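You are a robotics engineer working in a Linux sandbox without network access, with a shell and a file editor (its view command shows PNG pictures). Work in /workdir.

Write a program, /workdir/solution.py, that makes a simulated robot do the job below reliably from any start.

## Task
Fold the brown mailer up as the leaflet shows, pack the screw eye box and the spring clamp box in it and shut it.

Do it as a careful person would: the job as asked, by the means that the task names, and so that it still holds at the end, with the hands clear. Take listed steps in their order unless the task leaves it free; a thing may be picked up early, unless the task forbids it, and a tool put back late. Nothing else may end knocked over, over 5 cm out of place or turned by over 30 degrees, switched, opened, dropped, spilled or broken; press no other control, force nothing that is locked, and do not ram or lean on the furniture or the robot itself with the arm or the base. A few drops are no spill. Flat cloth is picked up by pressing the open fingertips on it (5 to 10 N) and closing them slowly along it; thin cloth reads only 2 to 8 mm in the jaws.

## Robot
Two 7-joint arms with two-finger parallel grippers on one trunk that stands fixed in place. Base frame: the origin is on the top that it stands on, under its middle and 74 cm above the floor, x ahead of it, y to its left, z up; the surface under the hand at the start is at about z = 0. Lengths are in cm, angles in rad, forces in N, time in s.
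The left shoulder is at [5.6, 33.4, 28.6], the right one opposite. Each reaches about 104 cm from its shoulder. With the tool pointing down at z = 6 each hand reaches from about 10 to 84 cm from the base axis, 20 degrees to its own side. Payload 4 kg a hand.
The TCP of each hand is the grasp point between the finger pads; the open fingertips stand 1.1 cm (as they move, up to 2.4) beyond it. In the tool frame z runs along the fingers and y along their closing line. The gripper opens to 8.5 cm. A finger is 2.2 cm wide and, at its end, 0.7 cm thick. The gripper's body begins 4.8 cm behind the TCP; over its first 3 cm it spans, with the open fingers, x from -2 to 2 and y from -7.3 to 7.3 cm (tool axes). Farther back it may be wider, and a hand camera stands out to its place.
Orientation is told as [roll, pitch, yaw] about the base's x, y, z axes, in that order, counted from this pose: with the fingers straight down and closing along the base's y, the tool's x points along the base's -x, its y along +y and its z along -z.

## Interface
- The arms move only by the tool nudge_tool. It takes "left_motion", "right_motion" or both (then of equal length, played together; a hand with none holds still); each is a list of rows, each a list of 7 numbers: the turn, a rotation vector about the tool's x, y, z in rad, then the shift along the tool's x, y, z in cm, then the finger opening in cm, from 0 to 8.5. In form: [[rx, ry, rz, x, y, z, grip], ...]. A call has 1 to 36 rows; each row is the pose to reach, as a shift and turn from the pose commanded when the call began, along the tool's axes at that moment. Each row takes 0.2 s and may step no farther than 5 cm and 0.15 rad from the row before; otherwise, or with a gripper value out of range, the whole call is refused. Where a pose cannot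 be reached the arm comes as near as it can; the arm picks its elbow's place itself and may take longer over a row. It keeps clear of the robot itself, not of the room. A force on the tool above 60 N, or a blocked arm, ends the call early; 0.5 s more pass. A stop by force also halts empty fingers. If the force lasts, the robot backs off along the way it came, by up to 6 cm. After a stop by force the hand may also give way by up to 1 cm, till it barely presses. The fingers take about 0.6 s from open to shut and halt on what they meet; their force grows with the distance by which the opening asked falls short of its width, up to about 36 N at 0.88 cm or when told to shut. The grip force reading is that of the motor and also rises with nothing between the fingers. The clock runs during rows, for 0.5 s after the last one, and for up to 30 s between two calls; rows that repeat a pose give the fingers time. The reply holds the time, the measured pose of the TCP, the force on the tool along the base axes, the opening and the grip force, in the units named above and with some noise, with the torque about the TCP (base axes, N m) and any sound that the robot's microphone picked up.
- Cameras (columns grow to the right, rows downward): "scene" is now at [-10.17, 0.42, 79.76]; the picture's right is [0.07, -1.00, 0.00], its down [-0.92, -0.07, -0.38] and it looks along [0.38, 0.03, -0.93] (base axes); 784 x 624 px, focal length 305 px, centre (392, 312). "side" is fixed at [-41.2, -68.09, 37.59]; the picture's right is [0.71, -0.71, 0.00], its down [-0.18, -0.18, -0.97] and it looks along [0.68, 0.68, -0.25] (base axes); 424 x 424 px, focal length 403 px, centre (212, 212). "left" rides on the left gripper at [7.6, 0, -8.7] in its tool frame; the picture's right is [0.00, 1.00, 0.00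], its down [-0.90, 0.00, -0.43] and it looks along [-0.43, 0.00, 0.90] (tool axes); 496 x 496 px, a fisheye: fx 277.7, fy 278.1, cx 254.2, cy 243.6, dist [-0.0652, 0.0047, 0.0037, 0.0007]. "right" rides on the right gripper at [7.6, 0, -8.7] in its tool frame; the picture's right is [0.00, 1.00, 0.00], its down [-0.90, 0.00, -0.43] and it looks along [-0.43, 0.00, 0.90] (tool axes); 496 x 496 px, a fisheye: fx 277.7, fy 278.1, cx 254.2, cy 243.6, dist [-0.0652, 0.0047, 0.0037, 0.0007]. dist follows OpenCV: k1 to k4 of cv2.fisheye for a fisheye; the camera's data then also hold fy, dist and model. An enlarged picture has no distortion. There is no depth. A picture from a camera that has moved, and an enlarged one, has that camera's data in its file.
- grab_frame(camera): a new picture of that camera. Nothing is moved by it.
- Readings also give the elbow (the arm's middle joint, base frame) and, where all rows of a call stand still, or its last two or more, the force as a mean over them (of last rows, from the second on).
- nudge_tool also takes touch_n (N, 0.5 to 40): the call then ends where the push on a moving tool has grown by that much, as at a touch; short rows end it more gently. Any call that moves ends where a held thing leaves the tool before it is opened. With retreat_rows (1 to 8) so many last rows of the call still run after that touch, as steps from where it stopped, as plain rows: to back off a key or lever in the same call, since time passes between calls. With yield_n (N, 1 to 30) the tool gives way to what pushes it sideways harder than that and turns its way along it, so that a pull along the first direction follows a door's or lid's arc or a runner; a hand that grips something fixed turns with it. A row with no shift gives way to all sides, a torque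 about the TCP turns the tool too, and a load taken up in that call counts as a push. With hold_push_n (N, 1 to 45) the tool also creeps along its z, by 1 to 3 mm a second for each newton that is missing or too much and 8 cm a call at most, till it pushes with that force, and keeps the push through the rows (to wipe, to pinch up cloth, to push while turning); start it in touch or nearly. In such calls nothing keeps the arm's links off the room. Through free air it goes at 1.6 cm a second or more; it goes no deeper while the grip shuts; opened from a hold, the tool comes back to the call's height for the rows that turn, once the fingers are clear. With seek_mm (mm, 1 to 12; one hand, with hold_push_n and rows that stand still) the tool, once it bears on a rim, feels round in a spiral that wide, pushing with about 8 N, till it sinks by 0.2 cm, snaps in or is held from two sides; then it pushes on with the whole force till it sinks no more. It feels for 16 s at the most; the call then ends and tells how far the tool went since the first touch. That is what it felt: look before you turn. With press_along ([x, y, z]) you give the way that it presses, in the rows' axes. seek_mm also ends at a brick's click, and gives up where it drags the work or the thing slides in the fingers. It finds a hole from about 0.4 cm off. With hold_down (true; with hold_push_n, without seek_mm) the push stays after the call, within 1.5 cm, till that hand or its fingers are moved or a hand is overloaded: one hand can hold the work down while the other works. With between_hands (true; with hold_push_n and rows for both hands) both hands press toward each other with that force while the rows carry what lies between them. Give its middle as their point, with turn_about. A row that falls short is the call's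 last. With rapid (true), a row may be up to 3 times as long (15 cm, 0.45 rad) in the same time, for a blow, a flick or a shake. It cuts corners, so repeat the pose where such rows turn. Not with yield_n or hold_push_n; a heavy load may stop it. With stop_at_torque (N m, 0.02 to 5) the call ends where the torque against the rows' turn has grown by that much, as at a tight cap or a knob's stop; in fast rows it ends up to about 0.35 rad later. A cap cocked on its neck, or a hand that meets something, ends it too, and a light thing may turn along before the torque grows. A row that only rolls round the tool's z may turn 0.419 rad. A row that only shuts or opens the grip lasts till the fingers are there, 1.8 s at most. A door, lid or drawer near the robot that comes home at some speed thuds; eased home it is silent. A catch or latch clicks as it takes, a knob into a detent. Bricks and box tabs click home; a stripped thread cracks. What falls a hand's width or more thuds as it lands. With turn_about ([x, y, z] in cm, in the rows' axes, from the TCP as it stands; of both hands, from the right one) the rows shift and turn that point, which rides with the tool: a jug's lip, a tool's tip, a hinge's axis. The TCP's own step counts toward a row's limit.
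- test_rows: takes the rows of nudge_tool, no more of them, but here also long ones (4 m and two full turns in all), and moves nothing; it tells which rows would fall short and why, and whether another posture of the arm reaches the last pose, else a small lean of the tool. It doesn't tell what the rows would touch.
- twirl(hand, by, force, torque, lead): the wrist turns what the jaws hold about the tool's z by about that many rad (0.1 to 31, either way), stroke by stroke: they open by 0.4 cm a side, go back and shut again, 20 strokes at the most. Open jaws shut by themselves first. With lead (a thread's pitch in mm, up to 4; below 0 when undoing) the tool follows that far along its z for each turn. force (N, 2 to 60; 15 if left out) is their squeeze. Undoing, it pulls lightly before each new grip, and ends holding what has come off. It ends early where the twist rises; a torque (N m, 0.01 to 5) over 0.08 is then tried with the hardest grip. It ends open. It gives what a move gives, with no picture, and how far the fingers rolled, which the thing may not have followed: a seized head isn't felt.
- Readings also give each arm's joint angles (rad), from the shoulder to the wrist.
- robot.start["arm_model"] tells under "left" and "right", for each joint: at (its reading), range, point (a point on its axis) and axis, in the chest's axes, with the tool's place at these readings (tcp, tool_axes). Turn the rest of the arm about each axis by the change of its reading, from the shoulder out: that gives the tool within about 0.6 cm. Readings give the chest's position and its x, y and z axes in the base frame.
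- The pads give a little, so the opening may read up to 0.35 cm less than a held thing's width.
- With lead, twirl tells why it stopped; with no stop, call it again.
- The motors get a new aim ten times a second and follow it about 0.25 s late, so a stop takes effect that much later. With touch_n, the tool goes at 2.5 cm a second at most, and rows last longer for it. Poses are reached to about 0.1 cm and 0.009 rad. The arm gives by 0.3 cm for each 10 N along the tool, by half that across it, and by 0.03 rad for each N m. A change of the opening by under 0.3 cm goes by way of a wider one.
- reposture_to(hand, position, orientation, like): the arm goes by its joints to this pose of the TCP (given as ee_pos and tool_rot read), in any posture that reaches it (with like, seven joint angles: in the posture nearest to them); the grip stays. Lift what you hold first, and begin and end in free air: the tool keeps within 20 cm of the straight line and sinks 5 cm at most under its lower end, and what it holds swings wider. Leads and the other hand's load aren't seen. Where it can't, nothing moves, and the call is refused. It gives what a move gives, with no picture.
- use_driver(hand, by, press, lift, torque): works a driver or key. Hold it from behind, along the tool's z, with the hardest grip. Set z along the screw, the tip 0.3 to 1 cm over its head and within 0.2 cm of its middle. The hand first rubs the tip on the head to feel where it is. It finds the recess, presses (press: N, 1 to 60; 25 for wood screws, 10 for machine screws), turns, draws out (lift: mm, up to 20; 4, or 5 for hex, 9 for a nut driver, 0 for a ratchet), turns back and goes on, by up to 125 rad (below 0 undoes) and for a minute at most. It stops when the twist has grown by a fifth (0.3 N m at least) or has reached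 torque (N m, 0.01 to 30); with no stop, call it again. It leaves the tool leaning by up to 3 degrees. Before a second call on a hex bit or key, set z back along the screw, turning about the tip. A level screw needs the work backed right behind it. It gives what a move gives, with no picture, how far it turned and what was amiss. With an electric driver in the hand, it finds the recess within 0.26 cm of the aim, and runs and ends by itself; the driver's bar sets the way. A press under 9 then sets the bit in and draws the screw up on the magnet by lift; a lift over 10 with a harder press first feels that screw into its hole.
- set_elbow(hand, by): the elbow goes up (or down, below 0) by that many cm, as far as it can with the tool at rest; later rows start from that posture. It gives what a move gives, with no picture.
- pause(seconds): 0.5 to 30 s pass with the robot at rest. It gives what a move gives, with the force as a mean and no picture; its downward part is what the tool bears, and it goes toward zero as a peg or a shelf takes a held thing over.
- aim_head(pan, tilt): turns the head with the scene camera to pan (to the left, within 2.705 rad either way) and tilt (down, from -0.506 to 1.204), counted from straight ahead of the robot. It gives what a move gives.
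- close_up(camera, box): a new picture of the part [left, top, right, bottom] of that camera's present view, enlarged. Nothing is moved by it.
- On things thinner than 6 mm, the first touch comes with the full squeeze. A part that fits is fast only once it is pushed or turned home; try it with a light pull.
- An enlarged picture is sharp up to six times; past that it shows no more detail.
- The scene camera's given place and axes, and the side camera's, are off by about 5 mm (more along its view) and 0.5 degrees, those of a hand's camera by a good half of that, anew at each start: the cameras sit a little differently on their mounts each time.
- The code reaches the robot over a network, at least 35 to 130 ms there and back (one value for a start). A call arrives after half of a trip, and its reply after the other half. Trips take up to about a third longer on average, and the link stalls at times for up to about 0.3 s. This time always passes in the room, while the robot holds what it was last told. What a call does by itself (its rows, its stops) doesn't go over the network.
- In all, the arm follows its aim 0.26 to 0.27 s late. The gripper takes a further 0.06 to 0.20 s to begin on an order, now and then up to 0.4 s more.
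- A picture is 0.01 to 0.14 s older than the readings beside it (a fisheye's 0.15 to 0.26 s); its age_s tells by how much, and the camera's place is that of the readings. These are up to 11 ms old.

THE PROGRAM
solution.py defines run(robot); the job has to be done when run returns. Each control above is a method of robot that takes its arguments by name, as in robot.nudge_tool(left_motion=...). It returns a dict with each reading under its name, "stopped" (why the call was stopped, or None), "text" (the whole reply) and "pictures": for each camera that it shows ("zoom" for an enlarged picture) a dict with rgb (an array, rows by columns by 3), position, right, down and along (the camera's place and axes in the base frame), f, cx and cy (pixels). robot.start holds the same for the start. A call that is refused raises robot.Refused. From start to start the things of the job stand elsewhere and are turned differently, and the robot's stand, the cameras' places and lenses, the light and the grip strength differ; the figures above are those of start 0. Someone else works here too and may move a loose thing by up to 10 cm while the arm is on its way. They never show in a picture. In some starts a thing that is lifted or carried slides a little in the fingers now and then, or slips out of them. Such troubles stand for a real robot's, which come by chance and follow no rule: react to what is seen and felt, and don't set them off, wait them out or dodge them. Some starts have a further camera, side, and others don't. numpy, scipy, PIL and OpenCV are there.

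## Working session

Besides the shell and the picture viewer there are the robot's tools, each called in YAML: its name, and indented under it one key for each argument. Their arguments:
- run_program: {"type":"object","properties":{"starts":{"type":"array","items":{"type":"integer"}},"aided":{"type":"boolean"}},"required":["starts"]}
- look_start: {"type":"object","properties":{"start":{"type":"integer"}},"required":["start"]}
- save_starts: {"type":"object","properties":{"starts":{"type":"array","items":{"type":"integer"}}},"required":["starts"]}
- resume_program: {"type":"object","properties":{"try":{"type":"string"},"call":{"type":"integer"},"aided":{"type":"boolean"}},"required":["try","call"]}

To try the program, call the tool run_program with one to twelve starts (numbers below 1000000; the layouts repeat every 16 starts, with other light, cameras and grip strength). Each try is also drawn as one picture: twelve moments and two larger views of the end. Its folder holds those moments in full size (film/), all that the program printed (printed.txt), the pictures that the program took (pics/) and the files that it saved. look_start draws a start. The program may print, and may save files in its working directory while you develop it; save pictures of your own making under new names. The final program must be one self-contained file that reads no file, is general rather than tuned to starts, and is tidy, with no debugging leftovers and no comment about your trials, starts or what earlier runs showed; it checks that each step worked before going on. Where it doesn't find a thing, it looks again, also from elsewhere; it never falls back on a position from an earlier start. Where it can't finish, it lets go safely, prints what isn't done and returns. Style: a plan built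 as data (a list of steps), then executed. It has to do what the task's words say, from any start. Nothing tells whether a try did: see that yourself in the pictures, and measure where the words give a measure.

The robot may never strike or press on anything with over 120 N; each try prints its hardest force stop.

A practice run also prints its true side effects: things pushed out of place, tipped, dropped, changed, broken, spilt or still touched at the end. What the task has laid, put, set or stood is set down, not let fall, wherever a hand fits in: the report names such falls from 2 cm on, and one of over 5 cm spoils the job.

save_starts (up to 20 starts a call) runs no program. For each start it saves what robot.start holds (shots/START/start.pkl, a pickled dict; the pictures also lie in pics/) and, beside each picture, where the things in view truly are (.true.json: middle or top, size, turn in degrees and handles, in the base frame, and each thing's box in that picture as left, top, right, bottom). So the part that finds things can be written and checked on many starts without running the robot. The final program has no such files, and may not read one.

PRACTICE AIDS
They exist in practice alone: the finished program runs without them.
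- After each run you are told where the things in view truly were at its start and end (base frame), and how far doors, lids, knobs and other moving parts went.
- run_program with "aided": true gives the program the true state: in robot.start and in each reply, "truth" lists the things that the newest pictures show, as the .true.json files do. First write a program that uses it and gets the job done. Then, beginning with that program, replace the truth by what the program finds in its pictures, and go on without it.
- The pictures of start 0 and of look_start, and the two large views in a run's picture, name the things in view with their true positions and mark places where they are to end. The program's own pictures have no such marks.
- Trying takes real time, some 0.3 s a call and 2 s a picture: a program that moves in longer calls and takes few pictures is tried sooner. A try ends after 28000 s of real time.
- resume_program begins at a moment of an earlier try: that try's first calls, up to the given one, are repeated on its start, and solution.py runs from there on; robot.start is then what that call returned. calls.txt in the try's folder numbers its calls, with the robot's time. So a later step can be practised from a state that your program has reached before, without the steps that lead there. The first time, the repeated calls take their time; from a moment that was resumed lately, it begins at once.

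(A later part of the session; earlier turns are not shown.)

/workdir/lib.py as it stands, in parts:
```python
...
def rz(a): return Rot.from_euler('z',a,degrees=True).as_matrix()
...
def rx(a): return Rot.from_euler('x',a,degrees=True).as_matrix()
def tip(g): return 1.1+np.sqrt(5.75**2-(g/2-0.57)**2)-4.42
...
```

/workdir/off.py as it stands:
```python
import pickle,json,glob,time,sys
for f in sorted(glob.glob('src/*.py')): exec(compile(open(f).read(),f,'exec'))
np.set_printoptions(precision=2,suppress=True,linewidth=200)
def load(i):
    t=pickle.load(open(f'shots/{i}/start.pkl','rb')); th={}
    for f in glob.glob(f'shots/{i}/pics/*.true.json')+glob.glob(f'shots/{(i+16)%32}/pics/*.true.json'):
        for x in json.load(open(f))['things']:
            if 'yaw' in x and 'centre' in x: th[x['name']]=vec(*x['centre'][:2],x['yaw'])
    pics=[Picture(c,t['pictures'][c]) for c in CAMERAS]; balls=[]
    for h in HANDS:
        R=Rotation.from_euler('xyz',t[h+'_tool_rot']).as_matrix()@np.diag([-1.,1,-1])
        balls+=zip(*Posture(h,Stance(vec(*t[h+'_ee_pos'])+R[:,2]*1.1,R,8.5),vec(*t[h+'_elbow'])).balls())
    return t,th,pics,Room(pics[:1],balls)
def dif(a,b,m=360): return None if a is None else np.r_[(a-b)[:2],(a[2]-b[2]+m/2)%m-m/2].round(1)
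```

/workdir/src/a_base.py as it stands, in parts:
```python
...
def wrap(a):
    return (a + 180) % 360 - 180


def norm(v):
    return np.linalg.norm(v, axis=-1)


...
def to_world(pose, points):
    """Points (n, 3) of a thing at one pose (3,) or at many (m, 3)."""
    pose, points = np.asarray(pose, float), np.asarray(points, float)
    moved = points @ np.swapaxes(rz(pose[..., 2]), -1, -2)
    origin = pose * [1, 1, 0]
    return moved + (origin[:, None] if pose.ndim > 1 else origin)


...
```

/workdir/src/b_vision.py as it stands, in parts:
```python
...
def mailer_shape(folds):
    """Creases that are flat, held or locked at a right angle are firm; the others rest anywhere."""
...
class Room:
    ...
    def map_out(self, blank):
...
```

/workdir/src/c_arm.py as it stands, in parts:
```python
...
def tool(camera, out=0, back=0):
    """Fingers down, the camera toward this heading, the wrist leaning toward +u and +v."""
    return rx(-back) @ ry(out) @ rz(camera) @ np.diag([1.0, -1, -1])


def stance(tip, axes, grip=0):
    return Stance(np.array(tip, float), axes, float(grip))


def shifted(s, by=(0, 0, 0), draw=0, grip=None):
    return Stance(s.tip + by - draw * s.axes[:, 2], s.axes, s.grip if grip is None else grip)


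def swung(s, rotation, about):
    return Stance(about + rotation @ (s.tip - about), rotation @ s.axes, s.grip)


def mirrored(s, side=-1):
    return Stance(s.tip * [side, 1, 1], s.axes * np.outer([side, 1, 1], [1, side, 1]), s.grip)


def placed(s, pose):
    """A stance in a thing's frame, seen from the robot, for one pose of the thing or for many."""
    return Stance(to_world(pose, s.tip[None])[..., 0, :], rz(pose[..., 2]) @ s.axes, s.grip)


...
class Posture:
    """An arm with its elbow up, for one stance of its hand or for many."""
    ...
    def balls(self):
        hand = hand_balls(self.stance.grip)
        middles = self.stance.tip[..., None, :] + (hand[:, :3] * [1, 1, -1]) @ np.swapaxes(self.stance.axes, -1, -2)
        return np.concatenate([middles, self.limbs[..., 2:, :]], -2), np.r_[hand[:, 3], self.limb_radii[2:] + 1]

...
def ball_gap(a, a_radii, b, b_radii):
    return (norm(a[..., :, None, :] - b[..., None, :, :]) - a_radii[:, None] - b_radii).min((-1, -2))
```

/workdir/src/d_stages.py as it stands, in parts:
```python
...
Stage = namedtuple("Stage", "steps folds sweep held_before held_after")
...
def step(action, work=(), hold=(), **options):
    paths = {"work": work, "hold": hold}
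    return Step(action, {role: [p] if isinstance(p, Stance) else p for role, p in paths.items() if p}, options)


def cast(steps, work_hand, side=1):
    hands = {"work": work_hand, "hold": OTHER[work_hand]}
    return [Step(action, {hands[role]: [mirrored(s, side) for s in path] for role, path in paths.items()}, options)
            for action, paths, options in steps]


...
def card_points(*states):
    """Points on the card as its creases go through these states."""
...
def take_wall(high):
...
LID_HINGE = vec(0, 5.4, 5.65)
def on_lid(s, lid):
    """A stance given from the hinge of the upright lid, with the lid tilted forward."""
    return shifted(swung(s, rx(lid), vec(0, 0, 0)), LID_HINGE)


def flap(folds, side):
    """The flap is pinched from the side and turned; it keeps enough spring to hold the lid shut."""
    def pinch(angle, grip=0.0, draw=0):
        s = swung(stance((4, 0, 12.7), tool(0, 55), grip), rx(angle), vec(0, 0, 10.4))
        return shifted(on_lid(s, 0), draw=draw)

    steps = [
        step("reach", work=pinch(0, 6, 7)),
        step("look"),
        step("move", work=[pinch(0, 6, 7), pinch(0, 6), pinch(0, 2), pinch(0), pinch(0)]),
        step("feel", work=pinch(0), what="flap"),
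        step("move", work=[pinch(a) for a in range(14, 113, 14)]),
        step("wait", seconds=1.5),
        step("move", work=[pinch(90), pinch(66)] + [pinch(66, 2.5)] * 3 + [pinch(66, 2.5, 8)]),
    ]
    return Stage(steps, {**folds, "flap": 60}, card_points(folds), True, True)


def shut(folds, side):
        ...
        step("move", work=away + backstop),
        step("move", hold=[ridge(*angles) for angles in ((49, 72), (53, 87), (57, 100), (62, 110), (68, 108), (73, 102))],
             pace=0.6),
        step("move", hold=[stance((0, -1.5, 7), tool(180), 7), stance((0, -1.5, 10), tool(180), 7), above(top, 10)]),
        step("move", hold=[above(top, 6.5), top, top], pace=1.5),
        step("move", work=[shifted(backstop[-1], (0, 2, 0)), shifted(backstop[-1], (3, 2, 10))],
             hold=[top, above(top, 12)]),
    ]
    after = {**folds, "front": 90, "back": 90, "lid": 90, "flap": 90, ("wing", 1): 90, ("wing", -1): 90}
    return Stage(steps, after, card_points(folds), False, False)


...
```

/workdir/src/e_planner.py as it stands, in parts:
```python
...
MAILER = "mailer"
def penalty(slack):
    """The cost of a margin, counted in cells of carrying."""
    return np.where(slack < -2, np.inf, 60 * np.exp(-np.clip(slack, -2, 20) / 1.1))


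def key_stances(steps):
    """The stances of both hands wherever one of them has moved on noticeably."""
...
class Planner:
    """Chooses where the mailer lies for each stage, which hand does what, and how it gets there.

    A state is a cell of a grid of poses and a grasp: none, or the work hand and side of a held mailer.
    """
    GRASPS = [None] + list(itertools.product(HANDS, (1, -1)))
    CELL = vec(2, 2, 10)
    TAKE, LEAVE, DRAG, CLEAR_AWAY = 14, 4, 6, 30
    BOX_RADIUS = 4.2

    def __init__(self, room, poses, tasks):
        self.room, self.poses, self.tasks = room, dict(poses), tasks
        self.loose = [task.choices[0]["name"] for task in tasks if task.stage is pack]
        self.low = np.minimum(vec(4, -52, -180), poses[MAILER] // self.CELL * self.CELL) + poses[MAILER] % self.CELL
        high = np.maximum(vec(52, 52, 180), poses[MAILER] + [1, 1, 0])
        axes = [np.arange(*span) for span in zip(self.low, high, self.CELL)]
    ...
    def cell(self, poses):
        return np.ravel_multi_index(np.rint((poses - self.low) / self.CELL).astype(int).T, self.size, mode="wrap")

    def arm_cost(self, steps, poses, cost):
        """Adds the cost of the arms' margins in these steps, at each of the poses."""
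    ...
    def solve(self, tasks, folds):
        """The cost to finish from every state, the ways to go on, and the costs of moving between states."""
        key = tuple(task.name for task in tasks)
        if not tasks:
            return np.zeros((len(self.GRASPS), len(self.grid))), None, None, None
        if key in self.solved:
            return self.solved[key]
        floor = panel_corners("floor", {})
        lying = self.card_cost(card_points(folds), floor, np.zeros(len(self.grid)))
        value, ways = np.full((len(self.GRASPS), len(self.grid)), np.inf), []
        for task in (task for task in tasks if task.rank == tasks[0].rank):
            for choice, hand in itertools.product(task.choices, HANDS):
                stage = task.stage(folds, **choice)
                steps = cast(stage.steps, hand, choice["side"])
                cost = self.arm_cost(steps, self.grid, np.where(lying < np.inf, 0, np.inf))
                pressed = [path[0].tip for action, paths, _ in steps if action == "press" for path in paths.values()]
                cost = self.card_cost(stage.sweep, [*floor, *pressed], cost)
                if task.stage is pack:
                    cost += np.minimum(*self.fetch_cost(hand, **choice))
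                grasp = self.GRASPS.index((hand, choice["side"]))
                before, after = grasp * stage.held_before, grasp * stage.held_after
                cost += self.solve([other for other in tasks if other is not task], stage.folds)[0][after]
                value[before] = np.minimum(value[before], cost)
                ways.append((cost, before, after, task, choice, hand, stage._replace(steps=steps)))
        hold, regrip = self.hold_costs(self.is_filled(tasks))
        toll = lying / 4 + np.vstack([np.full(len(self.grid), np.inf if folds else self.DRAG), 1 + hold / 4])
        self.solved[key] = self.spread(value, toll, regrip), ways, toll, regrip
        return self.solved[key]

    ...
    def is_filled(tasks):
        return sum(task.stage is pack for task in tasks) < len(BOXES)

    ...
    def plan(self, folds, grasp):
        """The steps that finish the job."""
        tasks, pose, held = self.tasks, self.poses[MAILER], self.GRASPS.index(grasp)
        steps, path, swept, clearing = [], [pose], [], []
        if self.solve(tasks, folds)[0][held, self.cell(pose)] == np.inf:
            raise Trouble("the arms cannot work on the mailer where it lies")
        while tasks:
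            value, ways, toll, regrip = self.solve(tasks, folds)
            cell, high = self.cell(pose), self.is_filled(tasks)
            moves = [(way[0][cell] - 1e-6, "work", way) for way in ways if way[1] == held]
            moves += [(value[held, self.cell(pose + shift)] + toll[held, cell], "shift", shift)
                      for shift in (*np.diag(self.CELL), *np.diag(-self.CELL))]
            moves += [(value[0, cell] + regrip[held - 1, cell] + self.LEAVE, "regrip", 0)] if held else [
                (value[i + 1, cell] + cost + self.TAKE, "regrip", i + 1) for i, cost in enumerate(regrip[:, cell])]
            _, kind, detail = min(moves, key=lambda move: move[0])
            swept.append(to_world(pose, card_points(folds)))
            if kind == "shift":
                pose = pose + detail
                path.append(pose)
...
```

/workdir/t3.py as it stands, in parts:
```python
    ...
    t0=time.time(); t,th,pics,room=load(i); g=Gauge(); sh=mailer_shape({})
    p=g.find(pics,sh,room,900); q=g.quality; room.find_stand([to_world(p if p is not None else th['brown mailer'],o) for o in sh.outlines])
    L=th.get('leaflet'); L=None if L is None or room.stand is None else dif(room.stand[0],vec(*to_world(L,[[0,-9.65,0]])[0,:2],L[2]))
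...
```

```bash
cd /workdir && python3 - <<'EOF'
p='src/e_planner.py'; s=open(p).read()
s=s.replace("""        toll = lying / 4""","""        regrip = regrip + (0 if folds else np.inf)
        toll = lying / 4""")
s=s.replace("""            moves += [(value[held, self.cell(pose + shift)] + toll[held, cell], "shift", shift)""","""            outset = self.SET_OUT[held > 0] * (len(path) == 1) * any(way[0][cell] < np.inf for _, _, way in moves)
            moves += [(value[held, self.cell(pose + shift)] + toll[held, cell], "shift", shift)""")
s=s.replace("""            outset = self.SET_OUT[held > 0] * (len(path) == 1) * any(way[0][cell] < np.inf for _, _, way in moves)
""","")
s=s.replace("""            moves = [(way[0][cell] - 1e-6, "work", way)""","""            saved = 1e-6 if len(path) > 1 else self.START_CARRY if folds else self.START_DRAG
            moves = [(way[0][cell] - saved, "work", way)""")
s=s.replace("TAKE, LEAVE, DRAG, CLEAR_AWAY = 14, 4, 6, 30","TAKE, LEAVE, START_CARRY, START_DRAG, DRAG, CLEAR_AWAY = 14, 4, 3, 25, 4, 30")
s=s.replace("60 * np.exp(-np.clip(slack, -2, 20) / 1.1)","40 * np.exp(-np.clip(slack, -2, 20))")
open(p,'w').write(s)
EOF
cat > t5.py <<'EOF'
exec(open('off.py').read())
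def detail(P,steps,pose):
    m={}
    for moved,st in key_stances([s for s in steps if 'frame' not in s.options]):
        ps={h:Posture(h,placed(s,pose)) for h,s in st.items()}
        for h in moved:
            p=ps[h]; b,r=p.balls(); sp=norm(p.wrist-SHOULDER[h]); k=h[0].upper()
            d={k+'near':sp-24.6,k+'far':71.5-sp,k+'j7':(168-abs(p.last_joint))/7,k+'room':(P.room.gap(b)-r).min()-.5}
            if p.slack<min(list(d.values())[:3])-1e-6: d[k+'oth']=p.slack
            for a,v in d.items(): m[a]=min(m.get(a,9),v)
        if len(ps)==2: a,b=ps.values(); m['arms']=min(m.get('arms',9),ball_gap(a.limbs,a.limb_radii,b.limbs,b.limb_radii)+1)
    return ','.join(f'{k}{v:.1f}' for k,v in m.items() if v<1.2)
def show(P,S,p):
    o=[];cur=[]
    for s in S:
        a,paths,op=s; cur.append(s)
        if a=='carry': o.append('>'.join('(%d,%d,%d)'%(*c[:2],wrap(c[2])) for c in op['corners'])); p=op['corners'][-1]; cur=[]
        if a=='drag': o.append('DRAG(%d,%d,%d)'%tuple(op['goal'])); p=op['goal']
        if a=='take': h=list(paths)[0]; o.append(h[0].upper()+(op['frame'][:3] if 'frame' in op else '+-'[int(paths[h][0].tip[0]<0)]))
        if a=='leave' and op: o.append('PUT(%d,%d)'%tuple(op['at'][:2]))
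        if a=='leave' and paths=={} and not any('frame' in x.options for x in cur): cur=[]
        if a=='finish': o.append(op['task'].stage.__name__[:4]+'['+detail(P,cur,p)+']'); cur=[]
    return ' '.join(o).replace('[]','')
if __name__=='__main__':
  for i in map(int,sys.argv[1:]):
    t,th,pics,room=load(i); sh=mailer_shape({}); p=th['brown mailer']; room.map_out([to_world(p,o) for o in sh.outlines])
    t0=time.time(); P=Planner(room,{MAILER:p,**{n:th[n] for n in BOXES}},JOB)
    try: S=P.plan({},None)
    except Trouble as e:
        print(i,e,[ (k[0],np.round(v[0].min())) for k,v in P.solved.items()]); continue
    print(i,'%.0fs'%(time.time()-t0),round(P.solve(JOB,{})[0][0,P.cell(p)]),show(P,S,p),flush=True)
EOF
export OMP_NUM_THREADS=1 OPENBLAS_NUM_THREADS=1; python3 t5.py 0 1 2 3 4 21 6 7 > /tmp/a & python3 t5.py 8 9 10 11 12 13 14 15 > /tmp/b; wait; cat /tmp/a /tmp/b
```

```text
0 21s 643 Rspr PUT(45,-51) DRAG(15,4,-219) DRAG(19,4,-219) R- fron (19,-11,141)>(25,-13,141)>(25,-21,161) L+ (29,-21,171) back (29,-19,171) crea L+ (23,-19,161) ears (23,-17,161) L- (25,-9,131)>(25,-9,91) ears (25,-7,81) R- side L+ (29,-7,91) side (25,-9,81) Lscr pack Rspr pack L- (25,-15,-49) flap (25,-15,-9)>(29,-15,-9) shut[Lfar-17.0,Lroom-6.0,Rnear-12.8,Rj7-0.2,Rroom-6.9,arms-1.3]
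1 23s 311 L- fron (24,-12,-169) L+ back crea L+ ears[arms1.0] R- (28,-12,71) ears (28,-12,81) side L+ (28,-12,91) side (28,-12,81) Rscr pack Rspr pack R- flap (28,-12,91)>(30,9,91)>(30,9,81) shut[Rnear0.1,Rj7-0.1,Rroom1.1,Lj70.7,Loth-0.5]
2 23s 332 L- fron[arms0.6] (24,-2,124)>(24,-4,-146) L+ back (28,-4,-86) crea R- (26,-4,-86)>(26,-4,-106)>(26,-2,-106) ears (26,-6,-106) L+ ears[arms-5.9] (24,-8,-126)>(22,-12,-126)>(22,-12,-166) side (24,-12,-166) R- (28,-10,84) side Lscr pack Rspr pack R- (30,-10,84) flap (30,9,84) shut[Rnear0.0,Rj70.8,Lj70.2,Roth0.1,Loth-0.2]
3 19s 545 DRAG(31,36,-63) R+ fron back (29,32,7)>(33,26,27) crea R- (31,28,27) ears L+ (31,28,67)>(29,24,107) ears (29,24,97) side (31,24,97) R- side (31,22,97) Lscr pack Rspr pack R- flap (27,10,137) shut[Lnear-7.2,Lj7-1.2,Lroom-2.0,Rfar-9.9,Rroom-2.7,Roth-13.0]
4 19s 1051 Lscr PUT(48,34) DRAG(8,16,-93) DRAG(8,20,-63) DRAG(16,20,-33) R- fron[Rroom0.0] (12,12,-43) back[Lroom1.0] (16,14,-43) L+ (16,12,-23) crea R+ (14,12,-23)>(14,16,-13)>(14,18,27)>(22,14,57)>(22,8,67)>(20,8,87) ears (22,8,67)>(22,14,67)>(22,14,57)>(18,14,47)>(18,20,37)>(18,20,27) R- ears (20,20,37) side L+ (24,20,47)>(26,20,87) side (26,14,87)>(22,12,87) Lscr pack Lspr pack R+ (22,12,-153)>(18,12,-153) flap (20,12,-153)>(20,8,117)>(20,4,117) shut[Lnear-7.6,Lj7-1.2,Lroom-2.0,Rj70.5,Rroom-8.7,Roth-2.5]
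21 21s 601 Rspr PUT(9,14) L+ fron (37,40,101)>(37,34,81)>(41,34,61)>(41,32,21) R- back (41,32,31) crea L+ (41,32,71)>(37,32,71)>(35,32,91)>(31,32,91)>(29,32,111)>(29,30,111) ears (29,30,101) R- (31,30,91) ears side L+ (31,32,91) side (31,4,81)>(25,0,91)>(25,-7,81) Lscr pack Rspr pack R- (25,-1,71) flap (25,-1,101)>(19,-1,111)>(19,2,111) shut[Lnear-8.4,Lj70.2,Lroom-2.0,Rnear0.6,Rj7-0.8,Rroom-5.4,Roth0.1]
6 16s 521 Lspr PUT(22,35) L- fron[Rroom0.7] (18,-2,125)>(22,-2,175)>(22,-2,-105) back (22,1,-105)>(26,3,-95) crea R- (24,3,-95)>(24,0,-95) ears (24,-6,-105) L+ ears[arms-6.1] (20,-6,-105)>(18,-14,-125)>(18,-14,-175) side (20,-14,-175) R- (20,-14,115)>(26,-12,85) side (24,-12,85) Rscr pack Lspr pack R- (24,-12,75) flap (24,-12,95)>(28,-12,95) shut[Lj70.1,Lroom0.6,Rnear-0.8,Rj7-0.6,Loth0.6]
7 18s 343 DRAG(22,-26,152) L+ fron (22,-12,-158) back (22,-10,-98)>(28,-6,-88) crea R- (24,-2,-98) ears (24,-10,-118) L+ ears[arms-3.7] (22,-12,-128)>(22,-12,-168) side (24,-12,-168) R- (24,-12,102)>(26,-6,82) side Rscr pack Rspr pack L+ (26,11,102) flap (30,11,82) shut[Rj7-0.2,Rroom0.6,Lj70.7,Roth0.8,Loth0.1]
8 19s 367 DRAG(20,-10,-112) L+ fron[Lroom0.9] (20,-8,-112) back (26,-8,-92) crea R- (24,-2,-102) ears (24,-8,-112) L+ ears[arms-4.6] (20,-10,-112)>(20,-14,-162) side (20,-14,-172) R- (20,-14,128)>(26,-14,88) side (26,-12,88) Rscr pack Rspr pack R- (26,-12,78) flap (28,-10,98) shut[Lnear-0.1,Lj7-0.3,Lroom0.3,Rnear0.3,Rj7-0.2,Roth0.7]
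9 18s 416 DRAG(20,-7,114) L- fron (20,-1,134)>(22,-1,-176)>(22,-1,-96) back (26,2,-96) crea R- ears[arms-7.4] (26,-3,-96) L+ ears[arms-8.0] (20,-7,-96)>(20,-13,-126)>(20,-13,-166) side (22,-13,-166) R- (22,-13,104)>(26,-7,84) side (24,-5,84) Rscr pack Rspr pack L+ (24,12,104) flap (24,10,84)>(28,10,84) shut[Rnear0.1,Rj70.2,Rroom0.3,Lnear-0.4,Lj7-0.5,Roth1.1,Loth1.1]
10 17s 584 Lscr PUT(19,-4) Rspr PUT(5,15) L+ fron (39,41,99)>(39,37,19)>(39,33,19) R- back (43,33,19)>(43,33,29) crea R- (43,33,19)>(33,33,19) ears L+ (33,27,39) ears[Rj70.7] (33,27,59) side[arms0.8] (33,31,19) R- side (35,33,19) Lscr pack Rspr pack L+ (39,33,39) flap (37,33,69) shut[Lroom0.4,Loth-2.4,Rfar-4.8,Rj7-1.7,Rroom-9.3,arms-6.2]
11 16s 492 L- fron (22,-3,179)>(22,-3,-101) back (26,-3,-91) crea R- (24,-1,-101) ears (24,-3,-101) L+ ears[arms-7.0] (20,-5,-101)>(20,-9,-121)>(20,-13,-121)>(20,-13,-171) side R- (20,-13,119)>(22,-13,109)>(24,-3,79) side (22,-9,79) Rscr pack Rspr pack R- (22,-9,69) flap (22,-9,89)>(28,-9,99) shut[Lnear-0.5,Lj7-0.6,Lroom-0.5,Rnear0.3,Rj7-0.2,Roth0.7]
12 the arms cannot work on the mailer where it lies [('shut the lid', np.float64(inf)), ('fold the flap', np.float64(inf)), ('pack the spring clamp box', np.float64(inf)), ('pack the screw eye box', np.float64(inf)), ('roll in the left wall', np.float64(inf)), ('roll in the right wall', np.float64(inf)), ('roll in the right wall', np.float64(inf)), ('fold in the left ears', np.float64(inf)), ('fold in the right ears', np.float64(inf)), ('fold in the right ears', np.float64(inf)), ('crease both walls', np.float64(inf)), ('raise the back wall', np.float64(inf)), ('raise the front wall', np.float64(inf))]
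13 19s 485 R- fron (22,-11,-160) L+ back (22,-11,-100)>(26,-7,-90) crea R- (24,-3,-100) ears (24,-9,-110) L+ ears[arms-4.8] (20,-9,-110)>(20,-13,-130)>(20,-13,-170) side (22,-13,-170) R- (22,-13,110)>(28,-13,90) side (26,-13,90) Rscr pack Lspr pack R- (26,-13,80) flap (26,-9,90)>(28,-9,100) shut[Lnear-0.9,Lj7-0.9,Lroom0.1,Rnear0.5,Rj7-0.1,Roth0.5]
14 18s 500 DRAG(19,-3,88) L+ fron (15,-7,38)>(15,-7,-22)>(21,-7,-22)>(21,-7,-112) back (21,-7,-92)>(21,-5,-92)>(25,-5,-92) crea R- (23,-1,-92) ears (23,-7,-112) L+ ears[arms-4.7] (19,-13,-122)>(19,-13,-172) side (21,-13,-172) R- (21,-11,98)>(27,-11,88) side (23,-11,88) Rscr pack Rspr pack R- (25,-13,78) flap (25,-9,88)>(27,-9,98) shut[Lnear-0.7,Lj7-0.6,Lroom-0.5,Rnear-0.7,Rj7-0.6]
15 19s 937 Lspr PUT(51,26) R+ fron[Rroom1.2] (21,4,86)>(21,-6,86)>(17,-6,126)>(17,-18,126)>(17,-18,136) L+ (17,-28,136)>(29,-38,136) back (29,-40,136) R- (31,-42,126) crea R+ (23,-22,96)>(19,10,96) ears (21,10,66)>(17,20,16) R- ears (21,22,26) side (21,20,26) L+ (27,20,86) side (25,12,86)>(21,10,96) Rscr pack Lspr pack R- (21,12,-114)>(27,14,-104) flap[Lroom1.0,Loth1.0] (23,0,-104)>(19,-2,-134) shut[Rnear-14.0,Rj70.3,Rroom-8.6,Lnear-22.3,Lj7-1.5,Lroom-11.9,arms-6.4]
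```

```bash
cd /workdir && grep '>' runs/045_start2/printed.txt | tail -4 | cut -c1-100; python3 - <<'EOF'
p='src/e_planner.py'; s=open(p).read()
s=s.replace("np.where(slack < -2,","np.where(slack <= -2,")
s=s.replace("""                cost = self.arm_cost(steps, self.grid, np.where(lying < np.inf, 0, np.inf))
""","""                holding = cast(take_wall(self.is_filled(tasks))[-1:], hand, choice["side"]) * stage.held_before
                cost = self.arm_cost(holding + steps, self.grid, np.where(lying < np.inf, 0, np.inf))
""")
open(p,'w').write(s)
p='src/d_stages.py'; s=open(p).read()
a=s.index("        step(\"move\", work=[pinch(90), pinch(66)]"); b=s.index("    after = {**folds, \"front\": 90, \"back\": 90")
s=s[:a]+'''        step("move", work=[pinch(a) for a in range(98, -1, -14)] + [pinch(0, 3)] * 3 + [pinch(0, 3, 7)]),
    ]
    return Stage(steps, {**folds, "flap": 2}, card_points(folds), True, True)


def shut(folds, side):
    """Both hands fold the wings in and tilt the lid; one then lowers it while the other guides the flap in."""
    def wing(angle, lid=0, grip=0.0, draw=0.0):
        s = swung(stance((10.8, 0, 5.8), tool(0), grip), rz(-angle), vec(8.2, 0, 0))
        return shifted(on_lid(s, lid), draw=draw)

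    def both(action, path, **options):
        return step(action, work=path, hold=[mirrored(s) for s in path], **options)

    def on_top(lid, gap=0.0):
        touched = LID_HINGE + rx(lid) @ vec(-3.5, 0.15 + gap, np.interp(lid, [70, 90], [7, 9]))
        return stance(touched + [0, 1.1, 0.1], tool(-90, -12))

    def guide(v, z):
        return stance((4, v - 1.1, z), tool(-90, 12))

    drawn = wing(90, 42, 2.5, 4.2)
    away = [wing(90, 42, 2.5)] * 3 + [drawn, shifted(drawn, (4.5, 0, 0.5), grip=1)]
    steps = [
        both("reach", [wing(0, 0, 4.5, 6)]),
        step("look"),
        both("move", [wing(0, 0, 4.5, 6), wing(0, 0, 4.5), wing(0, 0, 1.5), wing(0), wing(0)]),
        both("feel", [wing(0)], what="wing"),
        both("move", [wing(a) for a in (15, 30, 45, 60, 75, 93)]
             + [wing(93, 10), wing(93, 20), wing(92, 31), wing(90, 42)]),
        step("move", hold=[mirrored(s) for s in away] + [stance((-13, 2, 14), tool(-90, -5)), on_top(42, 2), on_top(42)],
             pace=3),
        step("move", work=away + [stance((12, -5, 19), tool(-90, 5)), guide(-3, 19)], pace=3),
        step("move", hold=[on_top(lid) for lid in (44, 46, 48, 50, 53, 58, 63, 69, 75)],
             work=[guide(*place) for place in ((-3, 16), (-4, 13), (-4.7, 10.5), (-5.3, 8.5), (-5.2, 7.2), (-4.6, 6.4),
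                                               (-4.4, 6.3), (-4.5, 6.3), (-4.9, 6.3))], pace=0.8),
        step("move", work=[guide(-6.5, 7), guide(-7, 12)]),
        step("move", hold=[on_top(82), on_top(89)], pace=0.6),
        step("press", hold=on_top(90), force=7),
        step("move", hold=on_top(90, 6)),
    ]
'''+s[b:]
open(p,'w').write(s)
EOF
export OMP_NUM_THREADS=1 OPENBLAS_NUM_THREADS=1; sed -i "s/o.append('>'.join('(%d,%d,%d)'%(\*c\[:2\],wrap(c\[2\])) for c in op\['corners'\]))/o.append('>'*(len(op['corners'])-1)+'(%d,%d,%d)'%(*op['corners'][-1][:2],wrap(op['corners'][-1][2])))/" t5.py; python3 t5.py 0 1 3 4 > /tmp/a & python3 t5.py 10 12 14 15 > /tmp/b; wait; cat /tmp/a /tmp/b
```

```text
  >  [31.1, -13.0, 0.3] 90.0 1 BW=89 FW=89 LLW=7 L=3 RLW=1 TF=40
  >  [31.1, -13.0, 0.3] 90.0 1 BW=89 FW=89 LLW=7 L=3 RLW=1 TF=20
  >  [31.1, -13.0, 0.3] 90.0 1 BW=89 FW=89 LLW=7 L=2 RLW=1
  >  [31.0, -13.0, 0.3] 90.0 1 BW=89 FW=89 LLW=7 L=1 RLW=1 TF=22
0 23s 361 Rspr PUT(45,-51) DRAG(15,4,-219) DRAG(19,4,-219) R- fron >>(25,-21,161) L+ (29,-21,171) back (29,-19,171) crea L+ (23,-19,161) ears (25,-21,161) R- >(31,-21,141) ears[Lj71.0] >(25,-7,81) side L+ (27,2,101) side Rscr pack Rspr pack L+ (29,2,101) flap[Rnear1.1] (25,2,91) shut
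1 26s 202 L- fron (24,-12,-169) L+ back crea L+ (24,-12,151) ears R- (28,-12,71) ears (28,-12,81) side L+ (28,-12,91) side (28,-12,81) Rscr pack Rspr pack R- flap (28,-6,81) shut
3 20s 278 DRAG(31,36,-63) R+ fron back >(33,26,27) crea R- >(29,30,27) ears L+ >(29,24,107) ears (29,24,97) side (31,24,97) R- side (31,22,97) Lscr pack Rspr pack R- flap (31,24,87) shut[Rfar1.0,Rj71.1,Rroom0.5]
4 19s 820 Lscr PUT(48,44) DRAG(8,16,-93) DRAG(8,20,-63) DRAG(16,20,-33) R- fron[Rroom0.0] (12,12,-43) back[Lroom1.0] (16,14,-43) L+ (16,12,-23) crea L+ >>>>(24,24,47) ears[Rj70.8,Rroom0.4] (20,20,37) R- (18,20,27) ears (20,20,37) side L+ >(26,20,87) side >(22,12,87) Lscr pack Lspr pack R+ (22,12,-143) flap (20,2,87) shut[Rj70.6,Rroom0.6]
10 18s 363 Lscr PUT(19,-4) Rspr PUT(5,15) L+ fron >>(39,33,19) R- back >(43,33,29) crea R- >(31,33,19) ears (33,33,19) L+ (33,27,39) ears[Rj70.7] (33,27,59) side[arms0.8] (33,31,19) R- side (37,31,19) Lscr pack Rspr pack L+ (45,31,29) flap (33,29,79) shut[Rfar0.2,Rj7-0.3,Rroom0.3]
12 22s 473 Rspr PUT(33,31) R- fron[Rroom0.7] >>(19,-16,142) L+ (31,-30,152) back (31,-32,142) crea R- (25,-30,132) ears[Lj70.5,Lroom0.4] (25,-30,142) L+ ears (23,-22,142) side (21,-20,142) R- >>(27,-20,92) side >(21,-12,-168) Rscr pack Rspr pack R+ >(21,-8,-138) flap (25,-6,-178) shut
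14 17s 400 L- fron[Rroom1.0,arms0.8] >(21,-3,-102) back (25,-3,-92) crea[Rj71.1] R+ (25,-5,-92) ears[Lj70.2] >(17,16,-2) R- (17,16,8) ears side (19,16,-2) L+ >(25,6,98) side (23,6,98) Rscr pack Rspr pack L+ (23,10,108) flap >(25,6,98) shut
15 18s 700 Lspr PUT(41,30) R+ fron[Rroom1.2] >>>>(17,-18,136) L+ >(29,-38,136) back (29,-40,136) R- (29,-40,126) crea R- (25,-36,106) ears[Lj70.0,Lroom0.2] (25,-36,86) L+ ears[Lfar0.8] side >>(19,-6,86) R- >(23,-2,76) side >(19,-6,86) Rscr pack Lspr pack L- >>(17,-16,-44) flap >>(19,-4,86) shut[Rnear1.0,Rj70.8]
```

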